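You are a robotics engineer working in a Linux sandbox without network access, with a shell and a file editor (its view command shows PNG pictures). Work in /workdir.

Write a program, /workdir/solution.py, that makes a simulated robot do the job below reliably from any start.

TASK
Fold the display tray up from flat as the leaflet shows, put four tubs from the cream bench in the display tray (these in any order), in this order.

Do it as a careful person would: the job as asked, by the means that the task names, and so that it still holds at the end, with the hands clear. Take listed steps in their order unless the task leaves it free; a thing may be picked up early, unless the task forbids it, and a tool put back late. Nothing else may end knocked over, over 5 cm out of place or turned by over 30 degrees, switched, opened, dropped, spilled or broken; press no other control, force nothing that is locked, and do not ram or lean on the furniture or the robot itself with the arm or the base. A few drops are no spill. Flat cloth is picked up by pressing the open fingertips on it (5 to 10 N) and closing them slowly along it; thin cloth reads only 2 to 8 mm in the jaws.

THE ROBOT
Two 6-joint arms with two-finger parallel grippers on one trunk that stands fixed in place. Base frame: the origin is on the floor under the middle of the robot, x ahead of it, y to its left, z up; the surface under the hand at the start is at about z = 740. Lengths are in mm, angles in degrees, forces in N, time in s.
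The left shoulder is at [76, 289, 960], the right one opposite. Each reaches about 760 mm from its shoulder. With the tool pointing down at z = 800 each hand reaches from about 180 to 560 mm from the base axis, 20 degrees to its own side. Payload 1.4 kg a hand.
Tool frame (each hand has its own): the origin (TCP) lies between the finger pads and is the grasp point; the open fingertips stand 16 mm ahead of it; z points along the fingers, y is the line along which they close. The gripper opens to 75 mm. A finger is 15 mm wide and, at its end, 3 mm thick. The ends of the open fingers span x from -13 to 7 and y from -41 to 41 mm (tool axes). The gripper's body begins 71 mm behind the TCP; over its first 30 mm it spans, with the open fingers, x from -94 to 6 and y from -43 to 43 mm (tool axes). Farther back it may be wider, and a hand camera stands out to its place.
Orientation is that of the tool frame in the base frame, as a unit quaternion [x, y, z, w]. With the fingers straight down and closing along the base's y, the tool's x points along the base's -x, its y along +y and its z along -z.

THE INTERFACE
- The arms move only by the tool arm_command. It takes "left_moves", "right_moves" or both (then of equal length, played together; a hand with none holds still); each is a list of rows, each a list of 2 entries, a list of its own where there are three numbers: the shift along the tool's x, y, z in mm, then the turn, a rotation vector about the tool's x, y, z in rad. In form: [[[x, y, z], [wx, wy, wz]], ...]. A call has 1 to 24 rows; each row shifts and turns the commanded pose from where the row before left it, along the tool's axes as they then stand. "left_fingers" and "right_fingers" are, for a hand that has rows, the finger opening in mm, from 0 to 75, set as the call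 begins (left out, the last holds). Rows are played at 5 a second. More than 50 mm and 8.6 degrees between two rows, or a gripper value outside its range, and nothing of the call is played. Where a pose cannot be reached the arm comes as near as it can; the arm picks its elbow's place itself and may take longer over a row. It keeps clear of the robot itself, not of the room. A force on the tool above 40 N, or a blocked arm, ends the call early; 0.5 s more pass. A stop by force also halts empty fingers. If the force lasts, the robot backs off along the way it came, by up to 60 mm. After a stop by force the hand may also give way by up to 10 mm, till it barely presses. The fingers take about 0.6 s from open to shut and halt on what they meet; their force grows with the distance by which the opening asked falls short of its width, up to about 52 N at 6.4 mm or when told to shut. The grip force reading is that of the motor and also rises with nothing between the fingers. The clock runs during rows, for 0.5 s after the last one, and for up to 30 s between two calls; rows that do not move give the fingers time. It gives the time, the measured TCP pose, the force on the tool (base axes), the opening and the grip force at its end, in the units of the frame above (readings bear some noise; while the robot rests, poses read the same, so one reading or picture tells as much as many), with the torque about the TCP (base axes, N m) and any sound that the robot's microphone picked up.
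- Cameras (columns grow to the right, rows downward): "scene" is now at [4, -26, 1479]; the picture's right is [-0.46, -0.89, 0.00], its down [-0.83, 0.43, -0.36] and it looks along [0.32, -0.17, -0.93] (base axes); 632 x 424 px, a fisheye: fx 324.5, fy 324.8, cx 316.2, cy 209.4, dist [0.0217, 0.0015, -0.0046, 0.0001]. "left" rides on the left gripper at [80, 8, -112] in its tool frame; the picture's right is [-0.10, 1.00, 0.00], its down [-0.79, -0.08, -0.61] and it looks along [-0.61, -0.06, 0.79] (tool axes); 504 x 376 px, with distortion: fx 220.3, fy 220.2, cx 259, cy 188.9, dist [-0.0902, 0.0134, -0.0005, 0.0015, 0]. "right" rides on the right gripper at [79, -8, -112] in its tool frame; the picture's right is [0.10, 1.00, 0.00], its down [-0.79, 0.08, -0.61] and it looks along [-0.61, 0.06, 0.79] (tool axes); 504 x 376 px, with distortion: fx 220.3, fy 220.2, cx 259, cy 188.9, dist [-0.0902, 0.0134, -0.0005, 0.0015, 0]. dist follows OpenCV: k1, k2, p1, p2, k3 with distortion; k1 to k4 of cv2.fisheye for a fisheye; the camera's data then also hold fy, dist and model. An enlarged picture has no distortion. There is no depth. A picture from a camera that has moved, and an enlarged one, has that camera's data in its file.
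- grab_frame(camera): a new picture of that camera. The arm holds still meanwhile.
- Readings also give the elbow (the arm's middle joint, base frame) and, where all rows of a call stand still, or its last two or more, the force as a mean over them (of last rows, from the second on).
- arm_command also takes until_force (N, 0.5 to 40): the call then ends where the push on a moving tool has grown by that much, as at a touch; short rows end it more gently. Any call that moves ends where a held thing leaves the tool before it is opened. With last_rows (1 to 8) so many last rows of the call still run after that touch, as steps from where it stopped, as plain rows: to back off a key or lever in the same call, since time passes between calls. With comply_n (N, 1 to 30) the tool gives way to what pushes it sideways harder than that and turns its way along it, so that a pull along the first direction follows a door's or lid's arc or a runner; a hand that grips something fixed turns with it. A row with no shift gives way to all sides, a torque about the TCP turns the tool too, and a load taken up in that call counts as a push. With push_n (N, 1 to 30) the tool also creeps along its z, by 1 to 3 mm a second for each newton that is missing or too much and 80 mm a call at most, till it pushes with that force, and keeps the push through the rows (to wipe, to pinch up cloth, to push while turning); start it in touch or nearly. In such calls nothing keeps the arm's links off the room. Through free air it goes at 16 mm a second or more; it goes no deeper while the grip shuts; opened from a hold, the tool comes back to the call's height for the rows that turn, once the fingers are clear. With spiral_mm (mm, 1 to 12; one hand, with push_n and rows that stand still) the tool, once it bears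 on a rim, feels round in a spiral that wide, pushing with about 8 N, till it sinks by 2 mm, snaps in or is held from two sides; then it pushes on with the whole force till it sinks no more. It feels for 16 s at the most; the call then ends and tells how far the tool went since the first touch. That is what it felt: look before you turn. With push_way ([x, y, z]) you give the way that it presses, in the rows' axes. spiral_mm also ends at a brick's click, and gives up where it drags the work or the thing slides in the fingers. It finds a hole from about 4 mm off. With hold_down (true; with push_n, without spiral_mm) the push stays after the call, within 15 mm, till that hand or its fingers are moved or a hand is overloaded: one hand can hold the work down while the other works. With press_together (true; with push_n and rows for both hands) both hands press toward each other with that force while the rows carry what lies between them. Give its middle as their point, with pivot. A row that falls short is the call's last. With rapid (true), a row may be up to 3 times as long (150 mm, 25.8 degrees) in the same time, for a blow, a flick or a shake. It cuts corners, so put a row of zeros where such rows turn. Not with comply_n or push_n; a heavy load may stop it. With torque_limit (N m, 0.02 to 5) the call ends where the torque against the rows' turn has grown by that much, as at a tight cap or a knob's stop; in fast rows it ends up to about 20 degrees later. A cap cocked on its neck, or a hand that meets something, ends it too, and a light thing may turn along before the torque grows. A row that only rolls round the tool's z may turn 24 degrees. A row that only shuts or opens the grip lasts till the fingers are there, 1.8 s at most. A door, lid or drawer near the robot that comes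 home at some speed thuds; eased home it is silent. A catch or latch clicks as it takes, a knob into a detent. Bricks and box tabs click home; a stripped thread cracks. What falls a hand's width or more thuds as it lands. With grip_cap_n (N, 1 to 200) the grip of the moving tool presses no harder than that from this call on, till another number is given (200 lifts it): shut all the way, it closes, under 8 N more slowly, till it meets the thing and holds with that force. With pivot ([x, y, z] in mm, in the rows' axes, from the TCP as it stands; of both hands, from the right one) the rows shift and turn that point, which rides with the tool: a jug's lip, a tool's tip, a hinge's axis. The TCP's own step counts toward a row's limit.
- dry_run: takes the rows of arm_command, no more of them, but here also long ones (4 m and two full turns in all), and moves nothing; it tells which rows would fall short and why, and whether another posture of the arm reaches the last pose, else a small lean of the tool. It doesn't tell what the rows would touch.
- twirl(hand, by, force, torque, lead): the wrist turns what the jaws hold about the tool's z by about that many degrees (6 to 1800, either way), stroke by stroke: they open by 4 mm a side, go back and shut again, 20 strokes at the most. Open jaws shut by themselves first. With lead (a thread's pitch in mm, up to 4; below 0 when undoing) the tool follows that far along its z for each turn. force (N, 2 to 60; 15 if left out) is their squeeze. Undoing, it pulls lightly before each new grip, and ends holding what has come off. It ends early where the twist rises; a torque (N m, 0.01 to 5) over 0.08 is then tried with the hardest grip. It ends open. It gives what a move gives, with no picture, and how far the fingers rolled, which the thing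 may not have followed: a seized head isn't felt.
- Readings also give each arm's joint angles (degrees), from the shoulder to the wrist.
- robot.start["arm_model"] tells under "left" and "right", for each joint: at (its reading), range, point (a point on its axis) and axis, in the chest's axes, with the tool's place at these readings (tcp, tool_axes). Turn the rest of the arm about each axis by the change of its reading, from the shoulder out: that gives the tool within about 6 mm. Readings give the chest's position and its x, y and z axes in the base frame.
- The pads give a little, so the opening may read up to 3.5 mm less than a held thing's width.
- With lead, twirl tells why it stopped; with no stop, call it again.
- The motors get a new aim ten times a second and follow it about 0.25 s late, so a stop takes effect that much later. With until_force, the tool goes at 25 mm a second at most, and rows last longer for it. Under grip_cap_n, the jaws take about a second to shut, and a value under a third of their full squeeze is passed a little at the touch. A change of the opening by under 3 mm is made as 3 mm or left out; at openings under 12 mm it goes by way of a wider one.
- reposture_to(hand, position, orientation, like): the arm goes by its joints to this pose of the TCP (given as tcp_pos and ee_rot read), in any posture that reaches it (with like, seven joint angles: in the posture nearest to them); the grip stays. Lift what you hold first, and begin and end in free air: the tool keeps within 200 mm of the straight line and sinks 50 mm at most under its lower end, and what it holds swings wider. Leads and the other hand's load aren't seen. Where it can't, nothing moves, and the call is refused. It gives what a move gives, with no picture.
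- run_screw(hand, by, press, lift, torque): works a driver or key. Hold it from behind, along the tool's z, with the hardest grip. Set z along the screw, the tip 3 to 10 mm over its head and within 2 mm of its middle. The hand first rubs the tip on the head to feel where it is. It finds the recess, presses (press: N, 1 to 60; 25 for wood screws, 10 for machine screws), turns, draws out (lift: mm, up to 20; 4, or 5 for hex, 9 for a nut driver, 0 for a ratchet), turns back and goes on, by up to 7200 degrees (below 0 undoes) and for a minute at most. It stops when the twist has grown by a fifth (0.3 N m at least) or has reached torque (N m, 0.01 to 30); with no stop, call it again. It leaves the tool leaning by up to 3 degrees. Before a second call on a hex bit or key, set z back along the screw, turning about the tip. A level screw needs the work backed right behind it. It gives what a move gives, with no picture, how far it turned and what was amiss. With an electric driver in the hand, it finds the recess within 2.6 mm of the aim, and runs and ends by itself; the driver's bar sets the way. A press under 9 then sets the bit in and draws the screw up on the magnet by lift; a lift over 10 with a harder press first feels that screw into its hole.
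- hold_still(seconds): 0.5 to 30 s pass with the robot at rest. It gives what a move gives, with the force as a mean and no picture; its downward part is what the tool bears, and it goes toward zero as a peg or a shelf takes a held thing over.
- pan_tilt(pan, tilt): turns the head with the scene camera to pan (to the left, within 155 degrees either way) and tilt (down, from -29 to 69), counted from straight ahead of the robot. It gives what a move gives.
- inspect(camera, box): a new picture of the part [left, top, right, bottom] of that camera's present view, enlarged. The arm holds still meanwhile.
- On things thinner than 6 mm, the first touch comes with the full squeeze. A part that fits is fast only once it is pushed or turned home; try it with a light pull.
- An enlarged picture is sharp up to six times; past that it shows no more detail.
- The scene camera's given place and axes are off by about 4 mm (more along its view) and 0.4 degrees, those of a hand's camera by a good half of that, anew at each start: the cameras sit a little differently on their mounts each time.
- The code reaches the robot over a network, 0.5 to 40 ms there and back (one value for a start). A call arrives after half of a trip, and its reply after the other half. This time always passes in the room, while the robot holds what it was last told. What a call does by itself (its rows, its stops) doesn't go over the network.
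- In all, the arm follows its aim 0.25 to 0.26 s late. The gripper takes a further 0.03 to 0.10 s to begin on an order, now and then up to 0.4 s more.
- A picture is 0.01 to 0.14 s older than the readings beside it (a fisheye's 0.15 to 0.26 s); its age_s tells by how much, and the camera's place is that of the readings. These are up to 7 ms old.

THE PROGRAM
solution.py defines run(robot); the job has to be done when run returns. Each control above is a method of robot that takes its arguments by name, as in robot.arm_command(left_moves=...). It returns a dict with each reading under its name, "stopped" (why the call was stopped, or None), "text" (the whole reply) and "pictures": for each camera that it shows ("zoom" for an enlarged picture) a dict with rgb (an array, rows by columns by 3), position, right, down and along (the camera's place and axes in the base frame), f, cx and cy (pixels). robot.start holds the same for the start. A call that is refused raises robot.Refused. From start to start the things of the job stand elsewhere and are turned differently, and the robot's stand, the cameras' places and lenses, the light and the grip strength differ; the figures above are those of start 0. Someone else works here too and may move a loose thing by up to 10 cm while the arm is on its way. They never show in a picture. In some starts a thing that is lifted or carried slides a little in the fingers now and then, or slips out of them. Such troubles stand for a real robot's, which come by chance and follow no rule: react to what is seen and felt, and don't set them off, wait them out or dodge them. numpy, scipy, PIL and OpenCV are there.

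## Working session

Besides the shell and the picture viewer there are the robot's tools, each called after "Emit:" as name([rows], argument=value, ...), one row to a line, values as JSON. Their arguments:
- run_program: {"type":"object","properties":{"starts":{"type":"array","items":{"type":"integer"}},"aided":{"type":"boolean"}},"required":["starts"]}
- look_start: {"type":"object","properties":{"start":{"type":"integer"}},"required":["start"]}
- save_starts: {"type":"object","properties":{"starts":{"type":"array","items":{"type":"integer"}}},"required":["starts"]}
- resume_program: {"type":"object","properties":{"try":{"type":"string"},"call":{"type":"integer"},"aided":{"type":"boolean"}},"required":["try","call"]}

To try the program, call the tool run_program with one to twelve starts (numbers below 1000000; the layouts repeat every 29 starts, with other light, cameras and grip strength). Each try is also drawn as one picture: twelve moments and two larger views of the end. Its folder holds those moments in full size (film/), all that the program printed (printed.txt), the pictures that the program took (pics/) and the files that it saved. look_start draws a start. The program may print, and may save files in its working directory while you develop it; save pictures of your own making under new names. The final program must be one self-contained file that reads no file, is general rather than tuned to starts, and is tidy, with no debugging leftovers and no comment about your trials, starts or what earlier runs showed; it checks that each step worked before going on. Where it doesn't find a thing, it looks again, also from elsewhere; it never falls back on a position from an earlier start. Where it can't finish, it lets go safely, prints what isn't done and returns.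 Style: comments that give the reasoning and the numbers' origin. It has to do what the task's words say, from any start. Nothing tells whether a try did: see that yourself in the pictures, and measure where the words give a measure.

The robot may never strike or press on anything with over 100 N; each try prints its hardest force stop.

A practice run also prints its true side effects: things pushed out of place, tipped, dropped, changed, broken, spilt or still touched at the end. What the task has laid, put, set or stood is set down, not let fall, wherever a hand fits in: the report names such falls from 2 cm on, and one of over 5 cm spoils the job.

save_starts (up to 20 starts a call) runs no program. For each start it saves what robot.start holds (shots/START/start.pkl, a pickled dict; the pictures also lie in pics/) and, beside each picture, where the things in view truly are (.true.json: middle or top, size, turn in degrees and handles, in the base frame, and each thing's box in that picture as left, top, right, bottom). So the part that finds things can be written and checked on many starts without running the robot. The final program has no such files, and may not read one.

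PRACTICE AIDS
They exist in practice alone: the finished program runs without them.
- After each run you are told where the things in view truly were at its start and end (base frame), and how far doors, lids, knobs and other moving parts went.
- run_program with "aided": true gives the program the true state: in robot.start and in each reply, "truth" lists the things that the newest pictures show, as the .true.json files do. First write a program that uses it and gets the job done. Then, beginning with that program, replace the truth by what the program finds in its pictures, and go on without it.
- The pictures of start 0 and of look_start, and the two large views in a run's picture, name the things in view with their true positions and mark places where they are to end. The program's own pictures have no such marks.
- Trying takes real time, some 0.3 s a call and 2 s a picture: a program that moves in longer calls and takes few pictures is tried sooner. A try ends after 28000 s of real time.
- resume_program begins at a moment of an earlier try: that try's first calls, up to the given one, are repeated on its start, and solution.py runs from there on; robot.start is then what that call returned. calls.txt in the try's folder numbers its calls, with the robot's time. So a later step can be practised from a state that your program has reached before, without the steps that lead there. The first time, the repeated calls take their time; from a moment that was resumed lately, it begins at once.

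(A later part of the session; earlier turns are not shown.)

View /workdir/ends_116.png

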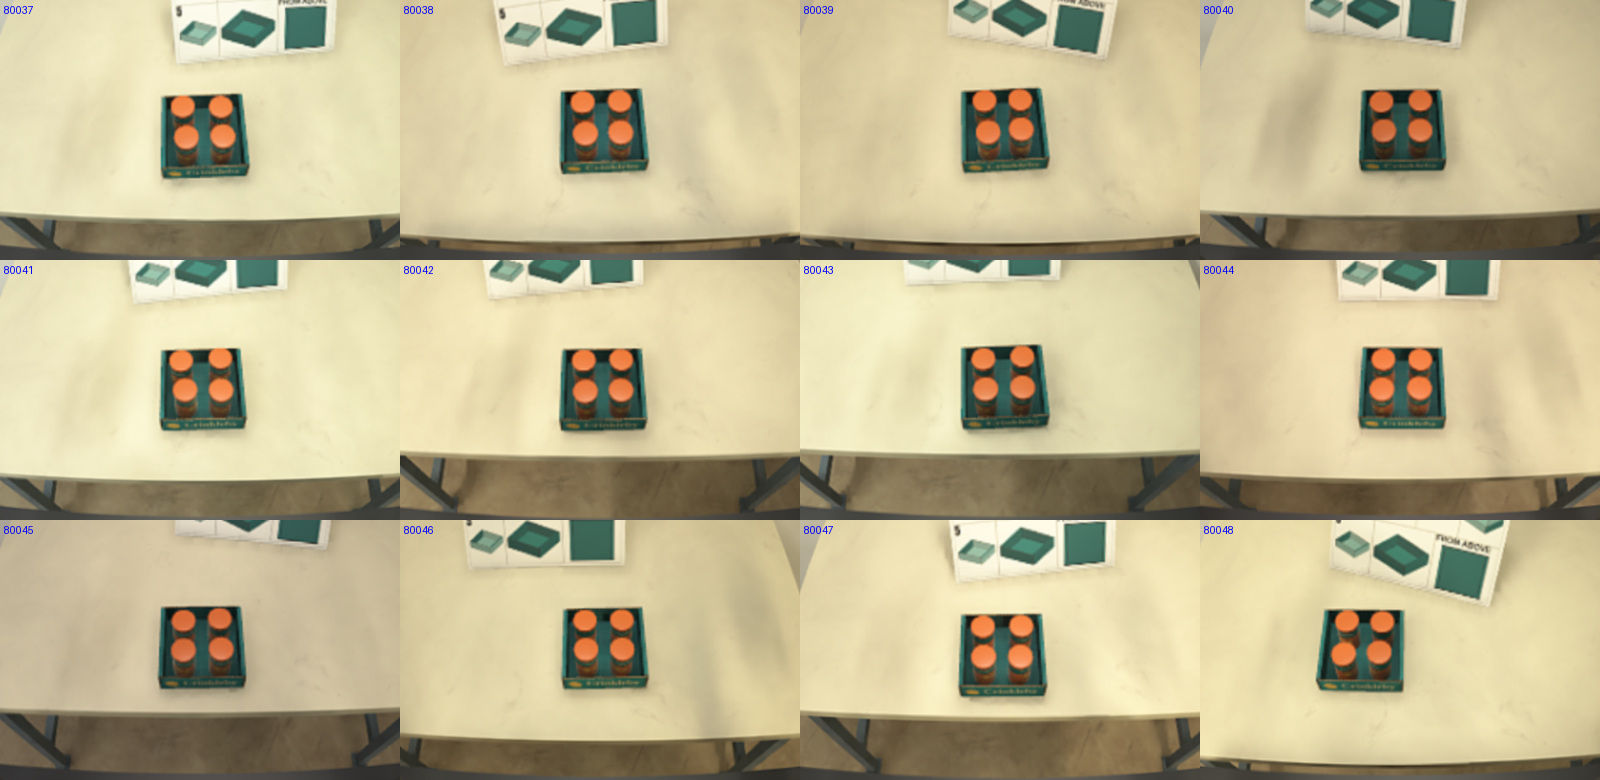

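```bash
cd /workdir && grep -n "lift_edge\|def fold_end\|def attempt\|def persist\|was interrupted" solution.py; sed -n '/def fold_end/,/def tuck/p' solution.py | head -90; cat st.py
```

```text
1397:    def attempt(self, hand, place, R):
1906:    def lift_edge(self, hand, side, name, crease, length, gap, press, pull, stride):
1957:                self.lift_edge(hand, side, wall, WALL_CREASE, WALL, gap=14, press=13, pull=6, stride=7)
2045:    def fold_end(self, hand):
2066:                self.lift_edge(hand, side, ("outer", end), END_CREASE, FLAP,
2226:                print(f"{name} was interrupted: {reason}")
    def fold_end(self, hand):
        side = Side.facing(self.belief, hand)
        end, heard = side.outward[0], self.hands.clicks
        self.begun.add(("outer", end))
        self.seated.discard(end)
        try:
            if not self.stands("outer", end):
                self.close_end(hand, side, end)
            self.press_home(hand, side)
            self.seated.add(end)
        finally:
            self.clicks[end] += self.hands.clicks - heard

    def close_end(self, hand, side, end):
        """Goes on from however far the end has been seen to be folded."""
        self.pin(hand, side)
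        if self.belief.hinge("outer", end) > 80:
            self.hands.move({hand: [side.aim((84.5, 0, height), 0) for height in (100, 17)]},
                            step=15, fingers={hand: 36})
        else:
            if self.belief.hinge("top", end) < 25:
                self.lift_edge(hand, side, ("outer", end), END_CREASE, FLAP,
                               gap=9, press=6, pull=2.5, stride=14)
                self.raise_end(hand, side)
                self.bend_end(hand, side)
            else:
                self.raise_bent_end(hand, side)
            self.roll_over(hand, side)
        self.tuck(hand, side)
        self.tucks[end] += 1
        for part in ("outer", "top", "inner"):
            self.belief.set_hinge((part, end), 90, spread=1)
        self.unpin(hand, side)

    def raise_end(self, hand, side):
        """Scoops up the whole end flap, as a long wall, till it stands against the ears."""
        pivot = np.array([END_CREASE, 0, CARD / 2])

        def at(angle, force):
            scoop = FLAP * toward(angle) - 12 * toward(65) + 6 * toward(-25)
            push = 78 * toward(angle) + 4 * toward(angle - 90)
            share = np.clip((angle - 55) / 25, 0, 1)
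            return side.aim(pivot + scoop + (push - scoop) * share, np.interp(angle, (50, 90), (25, 50)),
                            force=force * toward(angle + 90))

        self.hands.shut(hand)
        self.hands.move({hand: [side.aim((212, 0, 100), 25), side.aim((208, 0, 20), 25)]})
        self.hands.move({hand: [side.aim((202, 0, 6.5), 25), at(10, 0)]}, step=8)
        self.hands.move({hand: [at(angle, 2.5) for angle in np.linspace(15, 90, 12)]}, step=12)

    # An end is rolled with the fingers 40 mm apart and leaning outward by 50 degrees. The upper
    # one then lies on the inner wall, and the lower one keeps the outer wall from swinging out.

    def bend_end(self, hand, side):
        """The fingers part while the upper one keeps its spot on the flap and bends it inward."""
        fold = np.array([86, 0, WALL + CARD])
        arc = [side.aim(fold + 28 * toward(a) + 4 * toward(a - 90), 50, force=8 * toward(a + 90), offset=-20)
               for a in range(95, 146, 10)]
        self.hands.move({hand: arc}, step=38, fingers={hand: 40})
        # That has pushed the ears in by 20 degrees, and the flap would trap them there. So it is
        # drawn outward on its way down, which lets them spring back under the top strip.
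        for angle, lean in ((74, 25), (78, 5)):
            self.insist(hand, side, self.propping(side, angle, lean, 40, push=-2), hold=21)

    @staticmethod
    def propping(side, angle, lean, opening, push=5):
        """The lower finger against the outer wall, when that stands at this angle."""
        place = [END_CREASE, 0, CARD / 2] + 38 * toward(angle) + 2 * toward(angle - 90)
        return side.aim(place, lean, force=push * toward(angle + 90), offset=opening / 2)

    def raise_bent_end(self, hand, side):
        """An end that has sprung back half rolled would only crumple under a push from above.

        So the wide open fingers straddle it, and the lower one stands the outer wall up."""
        outer = self.belief.hinge("outer", side.outward[0])
        beside = [END_CREASE, 0, CARD / 2] + WALL * toward(outer) + 10 * toward(-50)
        self.hands.move({hand: [side.aim(beside + up * toward(40), 50, offset=37.5) for up in (70, -8)]},
                        step=20, fingers={hand: 75})
        self.hands.move({hand: [self.propping(side, a, 50, 75) for a in np.linspace(outer, 89, 6)]}, step=6)
        for opening in (63, 51, 40):
            self.insist(hand, side, self.propping(side, 88, 50, opening), hold=21, fingers={hand: opening})

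    def roll_over(self, hand, side):
        """The hand rights itself about the lower fingertip, then sweeps the inner wall down.

        The fingers grip the card so well that a pinch at a wide angle would lock and pull
        the top strip open. So they close only as fast as the inner wall comes round."""
        self.insist(hand, side, self.propping(side, 86, 0, 40, push=3.5), hold=21)
        # The holder eases off, lest the two hands work against each other through the tray.
        for opening, place, force in ((34, (61, 0, 25), (3, 0, -3)), (26, (68, 0, 17), (4, 0, -3))):
import glob,re,sys,numpy as np
rows=[]
for d in sorted(sum((glob.glob(f'runs/{p}*') for p in sys.argv[1:]),[])):
    try:L=open(d+'/log.txt').read().split('\n')
    except:continue
    step=None;buf=[];cx=None
    for l in L:
        if l.startswith('STEP'):step=l.split()[6];buf=[];k=0
        m=re.match(r'\s*\d+\s+\d+ lift_edge\s+(\w) \[(.*?)\] L \[(.*?)\] e \[(.*?)\] F \[(.*?)\]',l)
        if m:buf.append((m.group(1),*[np.array(m.group(i).split(),float) for i in(2,3,4,5)]))
        m=re.match(r'\s+see \w+ True q \S+ m \S+ \[(.*?)\] \S+ \[(.*?)\]',l)
        if m and len(buf)>=7:
            h=buf[0][0];b=[x for x in buf if x[0]==h];a=np.array(m.group(2).split(),float);c=np.array(m.group(1).split(),float)
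            ok=b[3][3][0]>10 if step=='fold_side' else None
            ang=[x for x in (a[0],a[3]) if x<65] if step=='fold_side' else [x for x in (a[6],a[9]) if x<65]
            rows.append((step,d[5:],h,k,c[0],b[0][2][1],max(ang or [0]),b[1][1][2],b[1][4][2],b[2][1][0],b[2][1][2],b[2][4][0],b[3][3][0]));buf=[];k+=1
for step in('fold_side','fold_end'):
    R=[r for r in rows if r[0]==step];print(step,len(R))
    thr=17 if step=='fold_side' else 5.1
    for lo,hi in((400,440),(440,455),(455,470),(470,520)):
        S=[r for r in R if lo<=r[4]<hi]
        if S:print(' x',lo,hi,'n',len(S),'first ok %.2f'%np.mean([r[6]>thr for r in S if r[3]==0]),'later ok',[int(r[6]>thr) for r in S if r[3]>0],'ang pct',np.percentile([r[6] for r in S if r[3]==0],[5,25,50,75]).round())
print('failed side strokes')
for r in rows:
    if r[0]=='fold_side' and (r[6]<=17 or r[4]>470):print(*r[1:])
R=np.array([r[4:] for r in rows if r[0]=='fold_side' and r[6]>17]);print('ok mean',R.mean(0).round(1),'sd',R.std(0).round(1))
print('ends: x lean ang z1 Fz U z2 Fu e')
R=np.array([r[4:] for r in rows if r[0]=='fold_end']);ok=R[:,2]>5.1
print(' ok ',R[ok].mean(0).round(1),R[ok].std(0).round(1));print(' bad',R[~ok].mean(0).round(1),R[~ok].std(0).round(1))
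for lo,hi in((-9,2),(2,5),(5,20)):
    s=(R[:,1]>=lo)&(R[:,1]<hi);print(' lean',lo,hi,s.sum(),ok[s].mean().round(2))
for h in 'lr':
  for k in range(3):
    S=[r[6]>5.1 for r in rows if r[0]=='fold_end' and r[2]==h and r[3]==k];print(' ',h,k,len(S),np.round(np.mean(S),2),end=';')
R=np.array([r[4:] for r in rows if r[0]=='fold_side' and r[3]==0]);print()
for lo,hi in((-9,2),(2,5),(5,20)):
    s=(R[:,1]>=lo)&(R[:,1]<hi);print(' side lean',lo,hi,s.sum(),(R[s,2]>16.5).mean().round(2))
```

```bash
cd /workdir && sed -n '/^class Job/,$p' solution.py | head -170; python3 st.py 104 105 106 107 108 109 110 111 114 2>/dev/null | tail -22
```

```text
class Job:
    """Chooses each next step from what was last seen."""

    # Tries allowed for each kind of step: some four times as many as it needs.
    TRIES = {"survey": 5, "calibrate": 4, "stand_aside": 16, "drag": 14, "fold_side": 10,
             "swivel": 6, "fold_end": 10, "stand_in_tray": 16, "right_tub": 12}
    # At the near ears the hand's camera is 232 mm nearer than the tray's middle, and the robot's
    # stand keeps it 188 mm off.
    NEAREST = 420

    def __init__(self, robot):
        chest = np.array(robot.start["chest position"], float)
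        arms = {hand: Arm(robot.start["arm_model"][hand], chest) for hand in HANDS}
        self.belief = belief = Belief(arms)
        self.hands = hands = Hands(robot, arms, belief)
        self.lookout = lookout = Lookout(robot, hands, belief)
        self.porter, self.folder = Porter(hands, lookout, belief), Folder(hands, lookout, belief)
        self.righter = Righter(hands, lookout, self.porter)
        self.site, self.tries = None, Counter()

    def work(self):
        while True:
            name = "survey"
            try:
                self.lookout.survey(self.folder.begun, self.folder.firm)
                step, *details = self.next_step()
                if step is None:
                    return
                name = step.__name__
                self.count(name)
                step(*details)
            except Interrupted as reason:
                print(f"{name} was interrupted: {reason}")
                self.back_off()
                if name == "survey":
                    self.count(name)

    def count(self, name):
        self.tries[name] += 1
        if self.tries[name] > self.TRIES[name]:
            raise Unfinished(f"{name} did not succeed")

    def end_locked(self, end):
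        return self.folder.stands("outer", end) and end in self.folder.seated

    def tray_complete(self):
        return self.end_locked(-1) and self.end_locked(1)

    def side_folded(self, sy):
        return self.folder.stands("wall", sy) and {("ear", sy, -1), ("ear", sy, 1)} <= self.folder.folded

    def next_step(self):
        belief, lookout, folder = self.belief, self.lookout, self.folder
        if self.site is None:
            return (self.calibrate,)
        # A tub that cannot be righted does not keep the rest from being done.
        if lookout.suspect is not None and self.tries["right_tub"] < self.TRIES["right_tub"]:
            return self.righter.right_tub, lookout.suspect
        if self.tray_complete():
            if len(lookout.filled) == 4:
                return (None,)
            return (self.stand_in_tray,)
        for tub in sorted(lookout.tubs, key=lambda tub: norm(tub - belief.centre)):
            if self.room_at(tub[None])[0] < 0:
                return self.stand_aside, tub
        # The long walls face left and right at a yaw of 0, and the ends at 90 degrees.
        sides_done = self.side_folded(-1) and self.side_folded(1)
        turn = wrap((90 if sides_done else 0) - belief.yaw, 180)
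        slack = 1.7 if folder.folded else 1  # once begun, the tray is not shifted for a trifle
        too_near = not sides_done and belief.centre[0] < self.NEAREST
        if too_near or norm(belief.centre - self.site) > 18 * slack or abs(turn) > 7 * slack:
            return folder.swivel if folder.folded else folder.drag, self.site, turn
        for hand in HANDS:
            sx, sy, _ = Side.facing(belief, hand).outward
            if not sides_done and not self.side_folded(sy):
                return folder.fold_side, hand
            if sides_done and not self.end_locked(sx):
                return folder.fold_end, hand

    def calibrate(self):
        self.lookout.calibrate()
        self.site = self.choose_site()

    def choose_site(self):
        """Within the patch where both hands reach all their poses, the place with most room."""
        bench = self.lookout.bench
        places = grid((440, 0), 75, 5)
        places = places[(places[:, 0] >= self.NEAREST + 10) & (places[:, 0] < 475)]
        # The base (88 mm) and the fingers at the flaps' ends (205 mm) need the bench under them.
        room = np.min([bench.to_edge(places) - 88, bench.to_leaflet(places) - 205,
                       *(bench.to_edge(places + [0, y]) - 10 for y in (-205, 205))], axis=0)
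        return places[np.argmax(np.minimum(room, 35) - 0.3 * norm(places - (440, 0)))]

    def room_at(self, places):
        """How far tubs would be from what the turning blank and the folding hands sweep.

        The blank reaches 205 mm from its middle and a hand at its ends 270; to these come a
        tub's radius and some 40 mm for the scatter of the slides."""
        beside = (np.abs(places - self.site) - [150, 335]).max(1)
        return np.minimum(distance_to_segment(places, self.belief.centre, self.site) - 275, beside)

    def stand_aside(self, tub):
        places = grid((400, 0), 520, 10)
        places = places[self.lookout.free_on_bench(places, self.lookout.other_than(tub))
                        & (self.room_at(places) > 15)]
        # Near by, and where a hand reaches it upright (280 to 430 mm from its turret) if possible.
        reach = np.min([norm(places - arm.turret) for arm in self.hands.arms.values()], axis=0)
        cost = norm(places - tub) + 2 * np.maximum(np.abs(reach - 355) - 75, 0)
        goals = []
        for place in places[np.argsort(cost)]:
            if min(norm(place - arm.turret) for arm in self.hands.arms.values()) < 600 and all(
                    norm(place - goal) > 35 for goal in goals):
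                goals.append(place)
        self.porter.carry([(tub, goal) for goal in goals[:40]])

    def stand_in_tray(self):
        """Of all orders, takes the one that lifts fewest tubs over others and fills far slots first."""
        lookout = self.lookout
        if not lookout.tubs:
            raise Interrupted("no other tub is seen standing on the bench")
        tubs = sorted(lookout.tubs, key=lambda place: norm(place - self.belief.centre))[:4]
        slots = lookout.free

        def cost(moves):
            total, waiting, placed = 0, dict(enumerate(tubs)), list(lookout.filled)
            for i, k in moves:
                tub, slot = waiting.pop(i), slots[k]
                others = [*waiting.values(), *placed]
                passed = sum(distance_to_segment(other, tub, slot) < 64 for other in others)
                nearer = sum(other[0] < slot[0] - lookout.SLOT for other in placed)
                total += norm(slot - tub) + 300 * passed + 60 * nearer
                placed.append(slot)
            return total

        orders = [list(zip(*order)) for order in
                  product(permutations(range(len(tubs))), permutations(range(len(slots))))]
        firsts = dict.fromkeys(move for moves in sorted(orders, key=cost) for move in moves[:1])
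        self.porter.carry([(tubs[i], slots[k]) for i, k in firsts])

    def back_off(self):
        """Lets go of whatever the fingers pinch and draws both hands up out of the work."""
        hands = self.hands
        for hand in sorted(HANDS, key=lambda hand: -hands.opening(hand)):
            for _ in range(3):
                try:
                    if 1 < hands.opening(hand) < 58:
                        self.porter.let_go(hand)
                    p, R = hands.pose(hand)
                    if p[2] < BENCH + 130:
                        p = p - 20 * R[:, 2]
                        hands.move({hand: [hands.drawn_in(hand, Aim(place, R))
                                           for place in (p, on_bench(p[:2], 135))]}, step=15)
                    break
                except Interrupted:
                    continue

    def report(self):
        """What is still to do."""
        left = [f"long wall {i} and its ears" for i, sy in ((1, -1), (2, 1)) if not self.side_folded(sy)]
        left += [f"end wall {i}" for i, end in ((1, -1), (2, 1)) if not self.end_locked(end)]
        return ", ".join(left + [f"{4 - len(self.lookout.filled)} of the tubs"])


def run(robot):
    job = Job(robot)
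    try:
        job.work()
        print("Done: the tray is folded and locked, and the four tubs stand in it.")
    except (Unfinished, robot.Refused) as reason:
        job.back_off()
114_start90004 l 0 482.8 -1.0 21.0 4.0 13.0 92.6 4.9 14.0 39.6
114_start90028 r 0 482.6 -1.0 24.0 3.9 13.0 91.1 4.9 12.0 39.0
114_start90028 l 0 486.8 -1.0 20.0 4.2 13.0 93.3 5.0 14.0 40.5
114_start90057 r 0 483.6 -1.0 23.0 4.1 11.0 90.7 4.9 9.0 39.4
114_start90057 l 0 485.9 -1.0 23.0 4.6 12.0 93.0 5.8 10.0 39.5
114_start90086 r 0 481.8 -1.0 21.0 3.3 11.0 90.5 4.2 13.0 40.3
114_start90086 l 0 484.8 -1.0 22.0 4.1 14.0 94.0 5.3 15.0 39.1
114_start90115 r 0 480.7 -1.0 23.0 3.4 9.0 92.2 4.1 11.0 38.9
114_start90115 l 0 483.5 -1.0 23.0 4.9 11.0 92.9 5.9 14.0 38.1
ok mean [4.535e+02 1.000e-01 2.410e+01 4.000e+00 1.140e+01 9.290e+01 5.000e+00
 1.240e+01 3.740e+01] sd [16.4  3.   4.2  1.   2.   1.1  1.1  2.   4.1]
ends: x lean ang z1 Fz U z2 Fu e
 ok  [ 4.473e+02 -1.000e-01  1.870e+01  4.300e+00  1.160e+01  1.552e+02
  4.800e+00  1.010e+01  1.340e+01] [15.   2.5  1.3  0.9  2.4  1.6  1.   1.3  1.6]
 bad [450.2   0.5   2.1   4.3  12.3 155.8   4.8  10.    1.4] [16.8  3.6  1.4  0.8  2.5  1.4  0.9  1.3  1.3]
 lean -9 2 90 0.7
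 lean 2 5 4 1.0
 lean 5 20 8 0.5
  l 0 37 0.54;  l 1 16 0.75;  l 2 4 0.75;  r 0 36 0.83;  r 1 6 0.5;  r 2 3 1.0;
 side lean -9 2 64 1.0
 side lean 2 5 0 nan
 side lean 5 20 8 0.38
```

Emit:
run_program(starts=[80049,80050,80051,80052,80053,123457,234568,345679,456781,567892,678903,789014])

```text
start 80049: the program ran to its end; ended at 617 s after 389 calls; force stops 0; side effects: none; picture: runs/117_start80049/film.png
truly, at the start (base frame, mm): display tray middle [449.0, -39.0, 741.0], turned -108.0 degrees; tub middle [424.0, 205.0, 780.0], turned -73.0 degrees; display tray inside top [453.0, -40.0, 743.0], turned -108.0 degrees; tub middle [560.0, 220.0, 780.0], turned -105.0 degrees; tub middle [570.0, -284.0, 780.0], turned -108.0 degrees; tub middle [447.0, -298.0, 780.0], turned -99.0 degrees; display tray right front ear middle [312.0, -121.0, 741.0], turned to 0.0 degrees (shut 90.0, open 0.0); display tray right wall top middle [405.0, -171.0, 741.0], turned to 0.0 degrees (shut 90.0, open 0.0); display tray right outer wall middle [413.0, -145.0, 741.0], turned to 0.0 degrees (shut 90.0, open 0.0); display tray right inner wall middle [396.0, -197.0, 741.0], turned to 0.0 degrees (shut 90.0, open 0.0); display tray front wall middle [349.0, -5.0, 741.0], turned to 0.0 degrees (shut 90.0, open 0.0); display tray right back ear middle [510.0, -187.0, 741.0], turned to 0.0 degrees (shut 90.0, open 0.0); display tray back wall middle [549.0, -72.0, 741.0], turned to -0.0 degrees (shut 90.0, open 0.0); display tray left front ear middle [388.0, 110.0, 741.0], turned to 0.0 degrees (shut 90.0, open 0.0); display tray left outer wall middle [484.0, 68.0, 741.0], turned to 0.0 degrees (shut 90.0, open 0.0); display tray left wall top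 middle [493.0, 94.0, 741.0], turned to 0.0 degrees (shut 90.0, open 0.0)
truly, at the end (base frame, mm): display tray middle [442.0, 0.0, 741.0], turned -88.0 degrees; tub middle [405.0, 37.0, 783.0], turned -66.0 degrees; display tray inside top [446.0, 0.0, 743.0], turned -88.0 degrees; tub middle [472.0, -40.0, 783.0], turned -67.0 degrees; tub middle [403.0, -39.0, 783.0], turned -133.0 degrees; tub middle [474.0, 40.0, 783.0], turned 132.0 degrees; display tray right front ear middle [399.0, -87.0, 765.0], turned to 89.7 degrees (shut 90.0, open 0.0); display tray right wall top middle [444.0, -85.0, 790.0], turned to 90.0 degrees (shut 90.0, open 0.0); display tray left front ear middle [394.0, 84.0, 765.0], turned to 89.7 degrees (shut 90.0, open 0.0); display tray right outer wall middle [444.0, -89.0, 766.0], turned to 89.4 degrees (shut 90.0, open 0.0)
truly, parts that move: display tray right front ear turns from 90 (shut) to 0 (open) degrees: 0 at the start, -78.9 to 160 on the way, 89.7 at the end; display tray right wall top turns from 90 (shut) to 0 (open) degrees: 0 at the start, 0 to 99.8 on the way, 90 at the end; display tray right outer wall turns from 90 (shut) to 0 (open) degrees: 0 at the start, 0 to 92.4 on the way, 89.4 at the end; display tray right inner wall turns from 90 (shut) to 0 (open) degrees: 0 at the start, 0 to 111.1 on the way, 89.1 at the end; display tray front wall turns from 90 (shut) to 0 (open) degrees: 0 at the start, -0.1 to 161.2 on the way, 89.3 at the end; display tray right back ear turns from 90 (shut) to 0 (open) degrees: 0 at the start, -77.8 to 159.8 on the way, 89.6 at the end; display tray back wall turns from 90 (shut) to 0 (open) degrees: -0 at the start, -0.1 to 160.9 on the way, 89.3 at the end; display tray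 left front ear turns from 90 (shut) to 0 (open) degrees: 0 at the start, -78.3 to 168.7 on the way, 89.7 at the end
Done: the tray is folded and locked, and the four tubs stand in it.

start 80050: the program ran to its end; ended at 572 s after 368 calls; force stops 0; side effects: none; picture: runs/117_start80050/film.png
truly, at the start (base frame, mm): display tray middle [474.0, -71.0, 741.0], turned -91.0 degrees; tub middle [500.0, -453.0, 780.0], turned -55.0 degrees; display tray inside top [478.0, -71.0, 743.0], turned -91.0 degrees; tub middle [509.0, 251.0, 780.0], turned -120.0 degrees; tub middle [405.0, 200.0, 780.0], turned -88.0 degrees; tub middle [389.0, -304.0, 780.0], turned -128.0 degrees; display tray right front ear middle [367.0, -190.0, 741.0], turned to 0.0 degrees (shut 90.0, open 0.0); display tray left front ear middle [372.0, 53.0, 741.0], turned to 0.0 degrees (shut 90.0, open 0.0); display tray right wall top middle [471.0, -211.0, 741.0], turned to 0.0 degrees (shut 90.0, open 0.0); display tray right inner wall middle [470.0, -238.0, 741.0], turned to 0.0 degrees (shut 90.0, open 0.0); display tray right outer wall middle [472.0, -184.0, 741.0], turned to 0.0 degrees (shut 90.0, open 0.0); display tray left inner wall middle [478.0, 96.0, 741.0], turned to 0.0 degrees (shut 90.0, open 0.0); display tray left wall top middle [477.0, 69.0, 741.0], turned to 0.0 degrees (shut 90.0, open 0.0); display tray front wall middle [368.0, -69.0, 741.0], turned to 0.0 degrees (shut 90.0, open 0.0); display tray left outer wall middle [476.0, 41.0, 741.0], turned to 0.0 degrees (shut 90.0, open 0.0); display tray right back ear middle [576.0, -195.0, 741.0], turned to 0.0 degrees (shut 90.0, open 0.0)
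truly, at the end (base frame, mm): display tray middle [437.0, -16.0, 741.0], turned -91.0 degrees; tub middle [404.0, -53.0, 783.0], turned -122.0 degrees; display tray inside top [441.0, -16.0, 743.0], turned -91.0 degrees; tub middle [398.0, 23.0, 783.0], turned -82.0 degrees; tub middle [466.0, 24.0, 783.0], turned 180.0 degrees; tub middle [469.0, -58.0, 783.0], turned 44.0 degrees; display tray right front ear middle [390.0, -100.0, 765.0], turned to 89.7 degrees (shut 90.0, open 0.0); display tray left front ear middle [393.0, 70.0, 765.0], turned to 89.7 degrees (shut 90.0, open 0.0); display tray right wall top middle [435.0, -101.0, 789.0], turned to 91.6 degrees (shut 90.0, open 0.0)
truly, parts that move: display tray right front ear turns from 90 (shut) to 0 (open) degrees: 0 at the start, -78.2 to 161.2 on the way, 89.7 at the end; display tray left front ear turns from 90 (shut) to 0 (open) degrees: 0 at the start, -78.2 to 167.6 on the way, 89.7 at the end; display tray right wall top turns from 90 (shut) to 0 (open) degrees: 0 at the start, -0.2 to 99.8 on the way, 91.6 at the end; display tray right inner wall turns from 90 (shut) to 0 (open) degrees: 0 at the start, 0 to 110.7 on the way, 87.6 at the end; display tray right outer wall turns from 90 (shut) to 0 (open) degrees: 0 at the start, 0 to 92.6 on the way, 89.4 at the end; display tray left inner wall turns from 90 (shut) to 0 (open) degrees: 0 at the start, 0 to 109.9 on the way, 86.5 at the end; display tray left wall top turns from 90 (shut) to 0 (open) degrees: 0 at the start, -0.2 to 99.9 on the way, 92.7 at the end; display tray front wall turns from 90 (shut) to 0 (open) degrees: 0 at the start, -0.1 to 161.1 on the way, 89.3 at the end
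Done: the tray is folded and locked, and the four tubs stand in it.

start 80051: the program ran to its end; ended at 616 s after 397 calls; force stops 0; side effects: none; picture: runs/117_start80051/film.png
truly, at the start (base frame, mm): display tray middle [484.0, 18.0, 741.0], turned 117.0 degrees; tub middle [261.0, -139.0, 780.0], turned -84.0 degrees; display tray inside top [480.0, 16.0, 743.0], turned 117.0 degrees; tub middle [302.0, 222.0, 780.0], turned -64.0 degrees; tub middle [351.0, -181.0, 780.0], turned -115.0 degrees; tub middle [445.0, 367.0, 780.0], turned -82.0 degrees; display tray right back ear middle [335.0, 78.0, 741.0], turned to 0.0 degrees (shut 90.0, open 0.0); display tray right inner wall middle [407.0, 166.0, 741.0], turned to 0.0 degrees (shut 90.0, open 0.0); display tray right wall top middle [419.0, 143.0, 741.0], turned to 0.0 degrees (shut 90.0, open 0.0); display tray back wall middle [390.0, -30.0, 741.0], turned to 0.0 degrees (shut 90.0, open 0.0); display tray right outer wall middle [432.0, 118.0, 741.0], turned to 0.0 degrees (shut 90.0, open 0.0); display tray left back ear middle [447.0, -138.0, 741.0], turned to 0.0 degrees (shut 90.0, open 0.0); display tray right front ear middle [521.0, 174.0, 741.0], turned to 0.0 degrees (shut 90.0, open 0.0); display tray left outer wall middle [535.0, -82.0, 741.0], turned to 0.0 degrees (shut 90.0, open 0.0); display tray left wall top middle [548.0, -106.0, 741.0], turned to 0.0 degrees (shut 90.0, open 0.0); display tray front wall middle [578.0, 67.0, 741.0], turned to 0.0 degrees (shut 90.0, open 0.0)
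truly, at the end (base frame, mm): display tray middle [431.0, -1.0, 741.0], turned -88.0 degrees; tub middle [394.0, -39.0, 783.0], turned -128.0 degrees; display tray inside top [435.0, -1.0, 743.0], turned -88.0 degrees; tub middle [462.0, -39.0, 783.0], turned -89.0 degrees; tub middle [395.0, 36.0, 783.0], turned -57.0 degrees; tub middle [465.0, 41.0, 783.0], turned -176.0 degrees; display tray right front ear middle [389.0, -88.0, 765.0], turned to 89.7 degrees (shut 90.0, open 0.0); display tray right wall top middle [434.0, -86.0, 790.0], turned to 89.7 degrees (shut 90.0, open 0.0); display tray left front ear middle [382.0, 83.0, 765.0], turned to 89.7 degrees (shut 90.0, open 0.0)
truly, parts that move: display tray right back ear turns from 90 (shut) to 0 (open) degrees: 0 at the start, -77.8 to 160.2 on the way, 89.6 at the end; display tray right inner wall turns from 90 (shut) to 0 (open) degrees: 0 at the start, 0 to 111.4 on the way, 89.5 at the end; display tray right wall top turns from 90 (shut) to 0 (open) degrees: 0 at the start, 0 to 99.9 on the way, 89.7 at the end; display tray back wall turns from 90 (shut) to 0 (open) degrees: 0 at the start, -0.1 to 161 on the way, 89.3 at the end; display tray right outer wall turns from 90 (shut) to 0 (open) degrees: 0 at the start, -0.1 to 92.8 on the way, 89.4 at the end; display tray left back ear turns from 90 (shut) to 0 (open) degrees: 0 at the start, -77.8 to 169.5 on the way, 89.7 at the end; display tray right front ear turns from 90 (shut) to 0 (open) degrees: 0 at the start, -78.5 to 159.8 on the way, 89.7 at the end; display tray left outer wall turns from 90 (shut) to 0 (open) degrees: 0 at the start, 0 to 90.5 on the way, 89.4 at the end
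Done: the tray is folded and locked, and the four tubs stand in it.

start 80052: the program ran to its end; ended at 580 s after 354 calls; force stops 0; side effects: none; picture: runs/117_start80052/film.png
truly, at the start (base frame, mm): display tray middle [518.0, 43.0, 741.0], turned 71.0 degrees; tub middle [495.0, -245.0, 780.0], turned -111.0 degrees; display tray inside top [514.0, 44.0, 743.0], turned 71.0 degrees; tub middle [591.0, -223.0, 780.0], turned -115.0 degrees; tub middle [418.0, 356.0, 780.0], turned -115.0 degrees; tub middle [535.0, 342.0, 780.0], turned -84.0 degrees; display tray left back ear middle [380.0, -39.0, 741.0], turned to 0.0 degrees (shut 90.0, open 0.0); display tray left inner wall middle [465.0, -115.0, 741.0], turned to 0.0 degrees (shut 90.0, open 0.0); display tray left wall top middle [473.0, -90.0, 741.0], turned to 0.0 degrees (shut 90.0, open 0.0); display tray left outer wall middle [482.0, -64.0, 741.0], turned to 0.0 degrees (shut 90.0, open 0.0); display tray back wall middle [418.0, 76.0, 741.0], turned to 0.0 degrees (shut 90.0, open 0.0); display tray right back ear middle [458.0, 191.0, 741.0], turned to 0.0 degrees (shut 90.0, open 0.0); display tray left front ear middle [578.0, -106.0, 741.0], turned to 0.0 degrees (shut 90.0, open 0.0); display tray right outer wall middle [554.0, 149.0, 741.0], turned to 0.0 degrees (shut 90.0, open 0.0); display tray right wall top middle [562.0, 175.0, 741.0], turned to 0.0 degrees (shut 90.0, open 0.0); display tray front wall middle [618.0, 9.0, 741.0], turned to 0.0 degrees (shut 90.0, open 0.0)
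truly, at the end (base frame, mm): display tray middle [484.0, -24.0, 741.0], turned 92.0 degrees; tub middle [513.0, -61.0, 783.0], turned -96.0 degrees; display tray inside top [480.0, -24.0, 743.0], turned 92.0 degrees; tub middle [445.0, -61.0, 783.0], turned -106.0 degrees; tub middle [515.0, 19.0, 783.0], turned -171.0 degrees; tub middle [444.0, 13.0, 783.0], turned -122.0 degrees; display tray left back ear middle [442.0, -111.0, 765.0], turned to 89.7 degrees (shut 90.0, open 0.0); display tray left wall top middle [487.0, -109.0, 789.0], turned to 92.1 degrees (shut 90.0, open 0.0); display tray left outer wall middle [487.0, -112.0, 766.0], turned to 89.4 degrees (shut 90.0, open 0.0)
truly, parts that move: display tray left back ear turns from 90 (shut) to 0 (open) degrees: 0 at the start, -78 to 158.8 on the way, 89.7 at the end; display tray left inner wall turns from 90 (shut) to 0 (open) degrees: 0 at the start, 0 to 111.1 on the way, 87 at the end; display tray left wall top turns from 90 (shut) to 0 (open) degrees: 0 at the start, 0 to 99.4 on the way, 92.1 at the end; display tray left outer wall turns from 90 (shut) to 0 (open) degrees: 0 at the start, 0 to 92.2 on the way, 89.4 at the end; display tray back wall turns from 90 (shut) to 0 (open) degrees: 0 at the start, -0.1 to 161 on the way, 89.3 at the end; display tray right back ear turns from 90 (shut) to 0 (open) degrees: 0 at the start, -78 to 161 on the way, 89.7 at the end; display tray left front ear turns from 90 (shut) to 0 (open) degrees: 0 at the start, -77.2 to 161 on the way, 89.6 at the end; display tray right outer wall turns from 90 (shut) to 0 (open) degrees: 0 at the start, 0 to 90.5 on the way, 89.4 at the end
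Done: the tray is folded and locked, and the four tubs stand in it.

start 80053: the program ran to its end; ended at 591 s after 378 calls; force stops 0; side effects: none; picture: runs/117_start80053/film.png
truly, at the start (base frame, mm): display tray middle [453.0, 43.0, 741.0], turned 87.0 degrees; tub middle [577.0, 321.0, 780.0], turned -74.0 degrees; display tray inside top [449.0, 43.0, 743.0], turned 87.0 degrees; tub middle [313.0, -179.0, 780.0], turned -107.0 degrees; tub middle [364.0, -347.0, 780.0], turned -69.0 degrees; tub middle [377.0, 340.0, 780.0], turned -93.0 degrees; display tray right back ear middle [355.0, 170.0, 741.0], turned to 0.0 degrees (shut 90.0, open 0.0); display tray right inner wall middle [461.0, 210.0, 741.0], turned to 0.0 degrees (shut 90.0, open 0.0); display tray right wall top middle [460.0, 183.0, 741.0], turned to 0.0 degrees (shut 90.0, open 0.0); display tray right outer wall middle [458.0, 156.0, 741.0], turned to 0.0 degrees (shut 90.0, open 0.0); display tray back wall middle [347.0, 49.0, 741.0], turned to 0.0 degrees (shut 90.0, open 0.0); display tray right front ear middle [563.0, 159.0, 741.0], turned to 0.0 degrees (shut 90.0, open 0.0); display tray front wall middle [558.0, 38.0, 741.0], turned to 0.0 degrees (shut 90.0, open 0.0); display tray left back ear middle [342.0, -73.0, 741.0], turned to 0.0 degrees (shut 90.0, open 0.0); display tray left outer wall middle [447.0, -69.0, 741.0], turned to 0.0 degrees (shut 90.0, open 0.0); display tray left wall top middle [445.0, -96.0, 741.0], turned to 0.0 degrees (shut 90.0, open 0.0)
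truly, at the end (base frame, mm): display tray middle [444.0, -4.0, 741.0], turned 90.0 degrees; tub middle [474.0, -42.0, 783.0], turned -101.0 degrees; display tray inside top [440.0, -4.0, 743.0], turned 90.0 degrees; tub middle [476.0, 36.0, 783.0], turned -169.0 degrees; tub middle [407.0, -42.0, 783.0], turned -54.0 degrees; tub middle [406.0, 35.0, 783.0], turned -107.0 degrees; display tray right back ear middle [398.0, 81.0, 765.0], turned to 89.7 degrees (shut 90.0, open 0.0); display tray left back ear middle [399.0, -89.0, 765.0], turned to 89.7 degrees (shut 90.0, open 0.0); display tray right wall top middle [443.0, 81.0, 789.0], turned to 93.1 degrees (shut 90.0, open 0.0); display tray left wall top middle [445.0, -89.0, 790.0], turned to 90.3 degrees (shut 90.0, open 0.0); display tray right outer wall middle [443.0, 85.0, 766.0], turned to 89.4 degrees (shut 90.0, open 0.0)
truly, parts that move: display tray right back ear turns from 90 (shut) to 0 (open) degrees: 0 at the start, -77.9 to 164.8 on the way, 89.7 at the end; display tray right inner wall turns from 90 (shut) to 0 (open) degrees: 0 at the start, 0 to 110.6 on the way, 86.1 at the end; display tray right wall top turns from 90 (shut) to 0 (open) degrees: 0 at the start, -0.3 to 99.9 on the way, 93.1 at the end; display tray right outer wall turns from 90 (shut) to 0 (open) degrees: 0 at the start, 0 to 90.6 on the way, 89.4 at the end; display tray back wall turns from 90 (shut) to 0 (open) degrees: 0 at the start, -0.1 to 160.9 on the way, 89.3 at the end; display tray right front ear turns from 90 (shut) to 0 (open) degrees: 0 at the start, -77.5 to 166.1 on the way, 89.7 at the end; display tray front wall turns from 90 (shut) to 0 (open) degrees: 0 at the start, -0.1 to 160.9 on the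 way, 89.3 at the end; display tray left back ear turns from 90 (shut) to 0 (open) degrees: 0 at the start, -77.9 to 161.2 on the way, 89.7 at the end
Done: the tray is folded and locked, and the four tubs stand in it.

start 123457: the program ran to its end; ended at 575 s after 368 calls; force stops 0; side effects: none; picture: runs/117_start123457/film.png
truly, at the start (base frame, mm): display tray middle [524.0, -1.0, 741.0], turned 63.0 degrees; tub middle [351.0, -205.0, 780.0], turned -122.0 degrees; display tray inside top [520.0, 1.0, 743.0], turned 63.0 degrees; tub middle [575.0, -259.0, 780.0], turned -98.0 degrees; tub middle [582.0, 268.0, 780.0], turned -64.0 degrees; tub middle [389.0, 256.0, 780.0], turned -117.0 degrees; display tray left inner wall middle [447.0, -149.0, 741.0], turned to 0.0 degrees (shut 90.0, open 0.0)
truly, at the end (base frame, mm): display tray middle [446.0, -13.0, 741.0], turned 91.0 degrees; tub middle [478.0, -51.0, 783.0], turned -71.0 degrees; display tray inside top [442.0, -13.0, 743.0], turned 91.0 degrees; tub middle [411.0, -50.0, 783.0], turned -135.0 degrees; tub middle [475.0, 25.0, 783.0], turned -144.0 degrees; tub middle [406.0, 25.0, 783.0], turned -118.0 degrees; display tray left back ear middle [402.0, -99.0, 765.0], turned to 89.7 degrees (shut 90.0, open 0.0); display tray right back ear middle [399.0, 72.0, 765.0], turned to 89.7 degrees (shut 90.0, open 0.0); display tray left wall top middle [447.0, -98.0, 790.0], turned to 89.8 degrees (shut 90.0, open 0.0); display tray right wall top middle [444.0, 72.0, 789.0], turned to 93.5 degrees (shut 90.0, open 0.0)
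truly, parts that move: display tray left inner wall turns from 90 (shut) to 0 (open) degrees: 0 at the start, 0 to 110.6 on the way, 89.3 at the end; display tray right back ear turns from 90 (shut) to 0 (open) degrees: 0 at the start, -78.3 to 164.2 on the way, 89.7 at the end; display tray left outer wall turns from 90 (shut) to 0 (open) degrees: 0 at the start, -0.1 to 92.3 on the way, 89.4 at the end; display tray left wall top turns from 90 (shut) to 0 (open) degrees: 0 at the start, 0 to 99.3 on the way, 89.8 at the end; display tray left back ear turns from 90 (shut) to 0 (open) degrees: 0 at the start, -78.3 to 160.9 on the way, 89.7 at the end; display tray back wall turns from 90 (shut) to 0 (open) degrees: 0 at the start, -0.1 to 161.1 on the way, 89.3 at the end; display tray left front ear turns from 90 (shut) to 0 (open) degrees: 0 at the start, -78 to 159.3 on the way, 89.6 at the end; display tray front wall turns from 90 (shut) to 0 (open) degrees: 0 at the start, -0.1 to 161 on the way, 89.3 at the end
Done: the tray is folded and locked, and the four tubs stand in it.

start 234568: the program ran to its end; ended at 579 s after 368 calls; force stops 0; side effects: none; picture: runs/117_start234568/film.png
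truly, at the start (base frame, mm): display tray middle [449.0, 111.0, 741.0], turned -131.0 degrees; tub middle [423.0, -136.0, 780.0], turned -86.0 degrees; display tray inside top [452.0, 109.0, 743.0], turned -131.0 degrees; tub middle [281.0, 324.0, 780.0], turned -67.0 degrees; tub middle [293.0, -137.0, 780.0], turned -87.0 degrees; tub middle [502.0, 355.0, 780.0], turned -97.0 degrees; display tray right inner wall middle [341.0, -15.0, 741.0], turned to 0.0 degrees (shut 90.0, open 0.0); display tray right wall top middle [358.0, 5.0, 741.0], turned to 0.0 degrees (shut 90.0, open 0.0); display tray right outer wall middle [376.0, 26.0, 741.0], turned to 0.0 degrees (shut 90.0, open 0.0); display tray right back ear middle [449.0, -49.0, 741.0], turned to 0.0 degrees (shut 90.0, open 0.0); display tray right front ear middle [291.0, 87.0, 741.0], turned to 0.0 degrees (shut 90.0, open 0.0); display tray front wall middle [369.0, 180.0, 741.0], turned to 0.0 degrees (shut 90.0, open 0.0); display tray left front ear middle [449.0, 272.0, 741.0], turned to 0.0 degrees (shut 90.0, open 0.0); display tray back wall middle [530.0, 43.0, 741.0], turned to 0.0 degrees (shut 90.0, open 0.0); display tray left outer wall middle [523.0, 197.0, 741.0], turned to 0.0 degrees (shut 90.0, open 0.0); display tray left wall top middle [540.0, 218.0, 741.0], turned to 0.0 degrees (shut 90.0, open 0.0)
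truly, at the end (base frame, mm): display tray middle [424.0, 19.0, 741.0], turned -88.0 degrees; tub middle [458.0, -17.0, 783.0], turned -74.0 degrees; display tray inside top [428.0, 19.0, 743.0], turned -88.0 degrees; tub middle [458.0, 59.0, 783.0], turned -136.0 degrees; tub middle [392.0, 52.0, 783.0], turned -81.0 degrees; tub middle [390.0, -16.0, 783.0], turned -109.0 degrees; display tray left front ear middle [376.0, 102.0, 765.0], turned to 89.7 degrees (shut 90.0, open 0.0); display tray left wall top middle [421.0, 104.0, 789.0], turned to 94.0 degrees (shut 90.0, open 0.0); display tray left outer wall middle [421.0, 107.0, 766.0], turned to 89.4 degrees (shut 90.0, open 0.0); display tray left inner wall middle [421.0, 100.0, 765.0], turned to 85.1 degrees (shut 90.0, open 0.0); display tray right front ear middle [383.0, -68.0, 765.0], turned to 89.7 degrees (shut 90.0, open 0.0)
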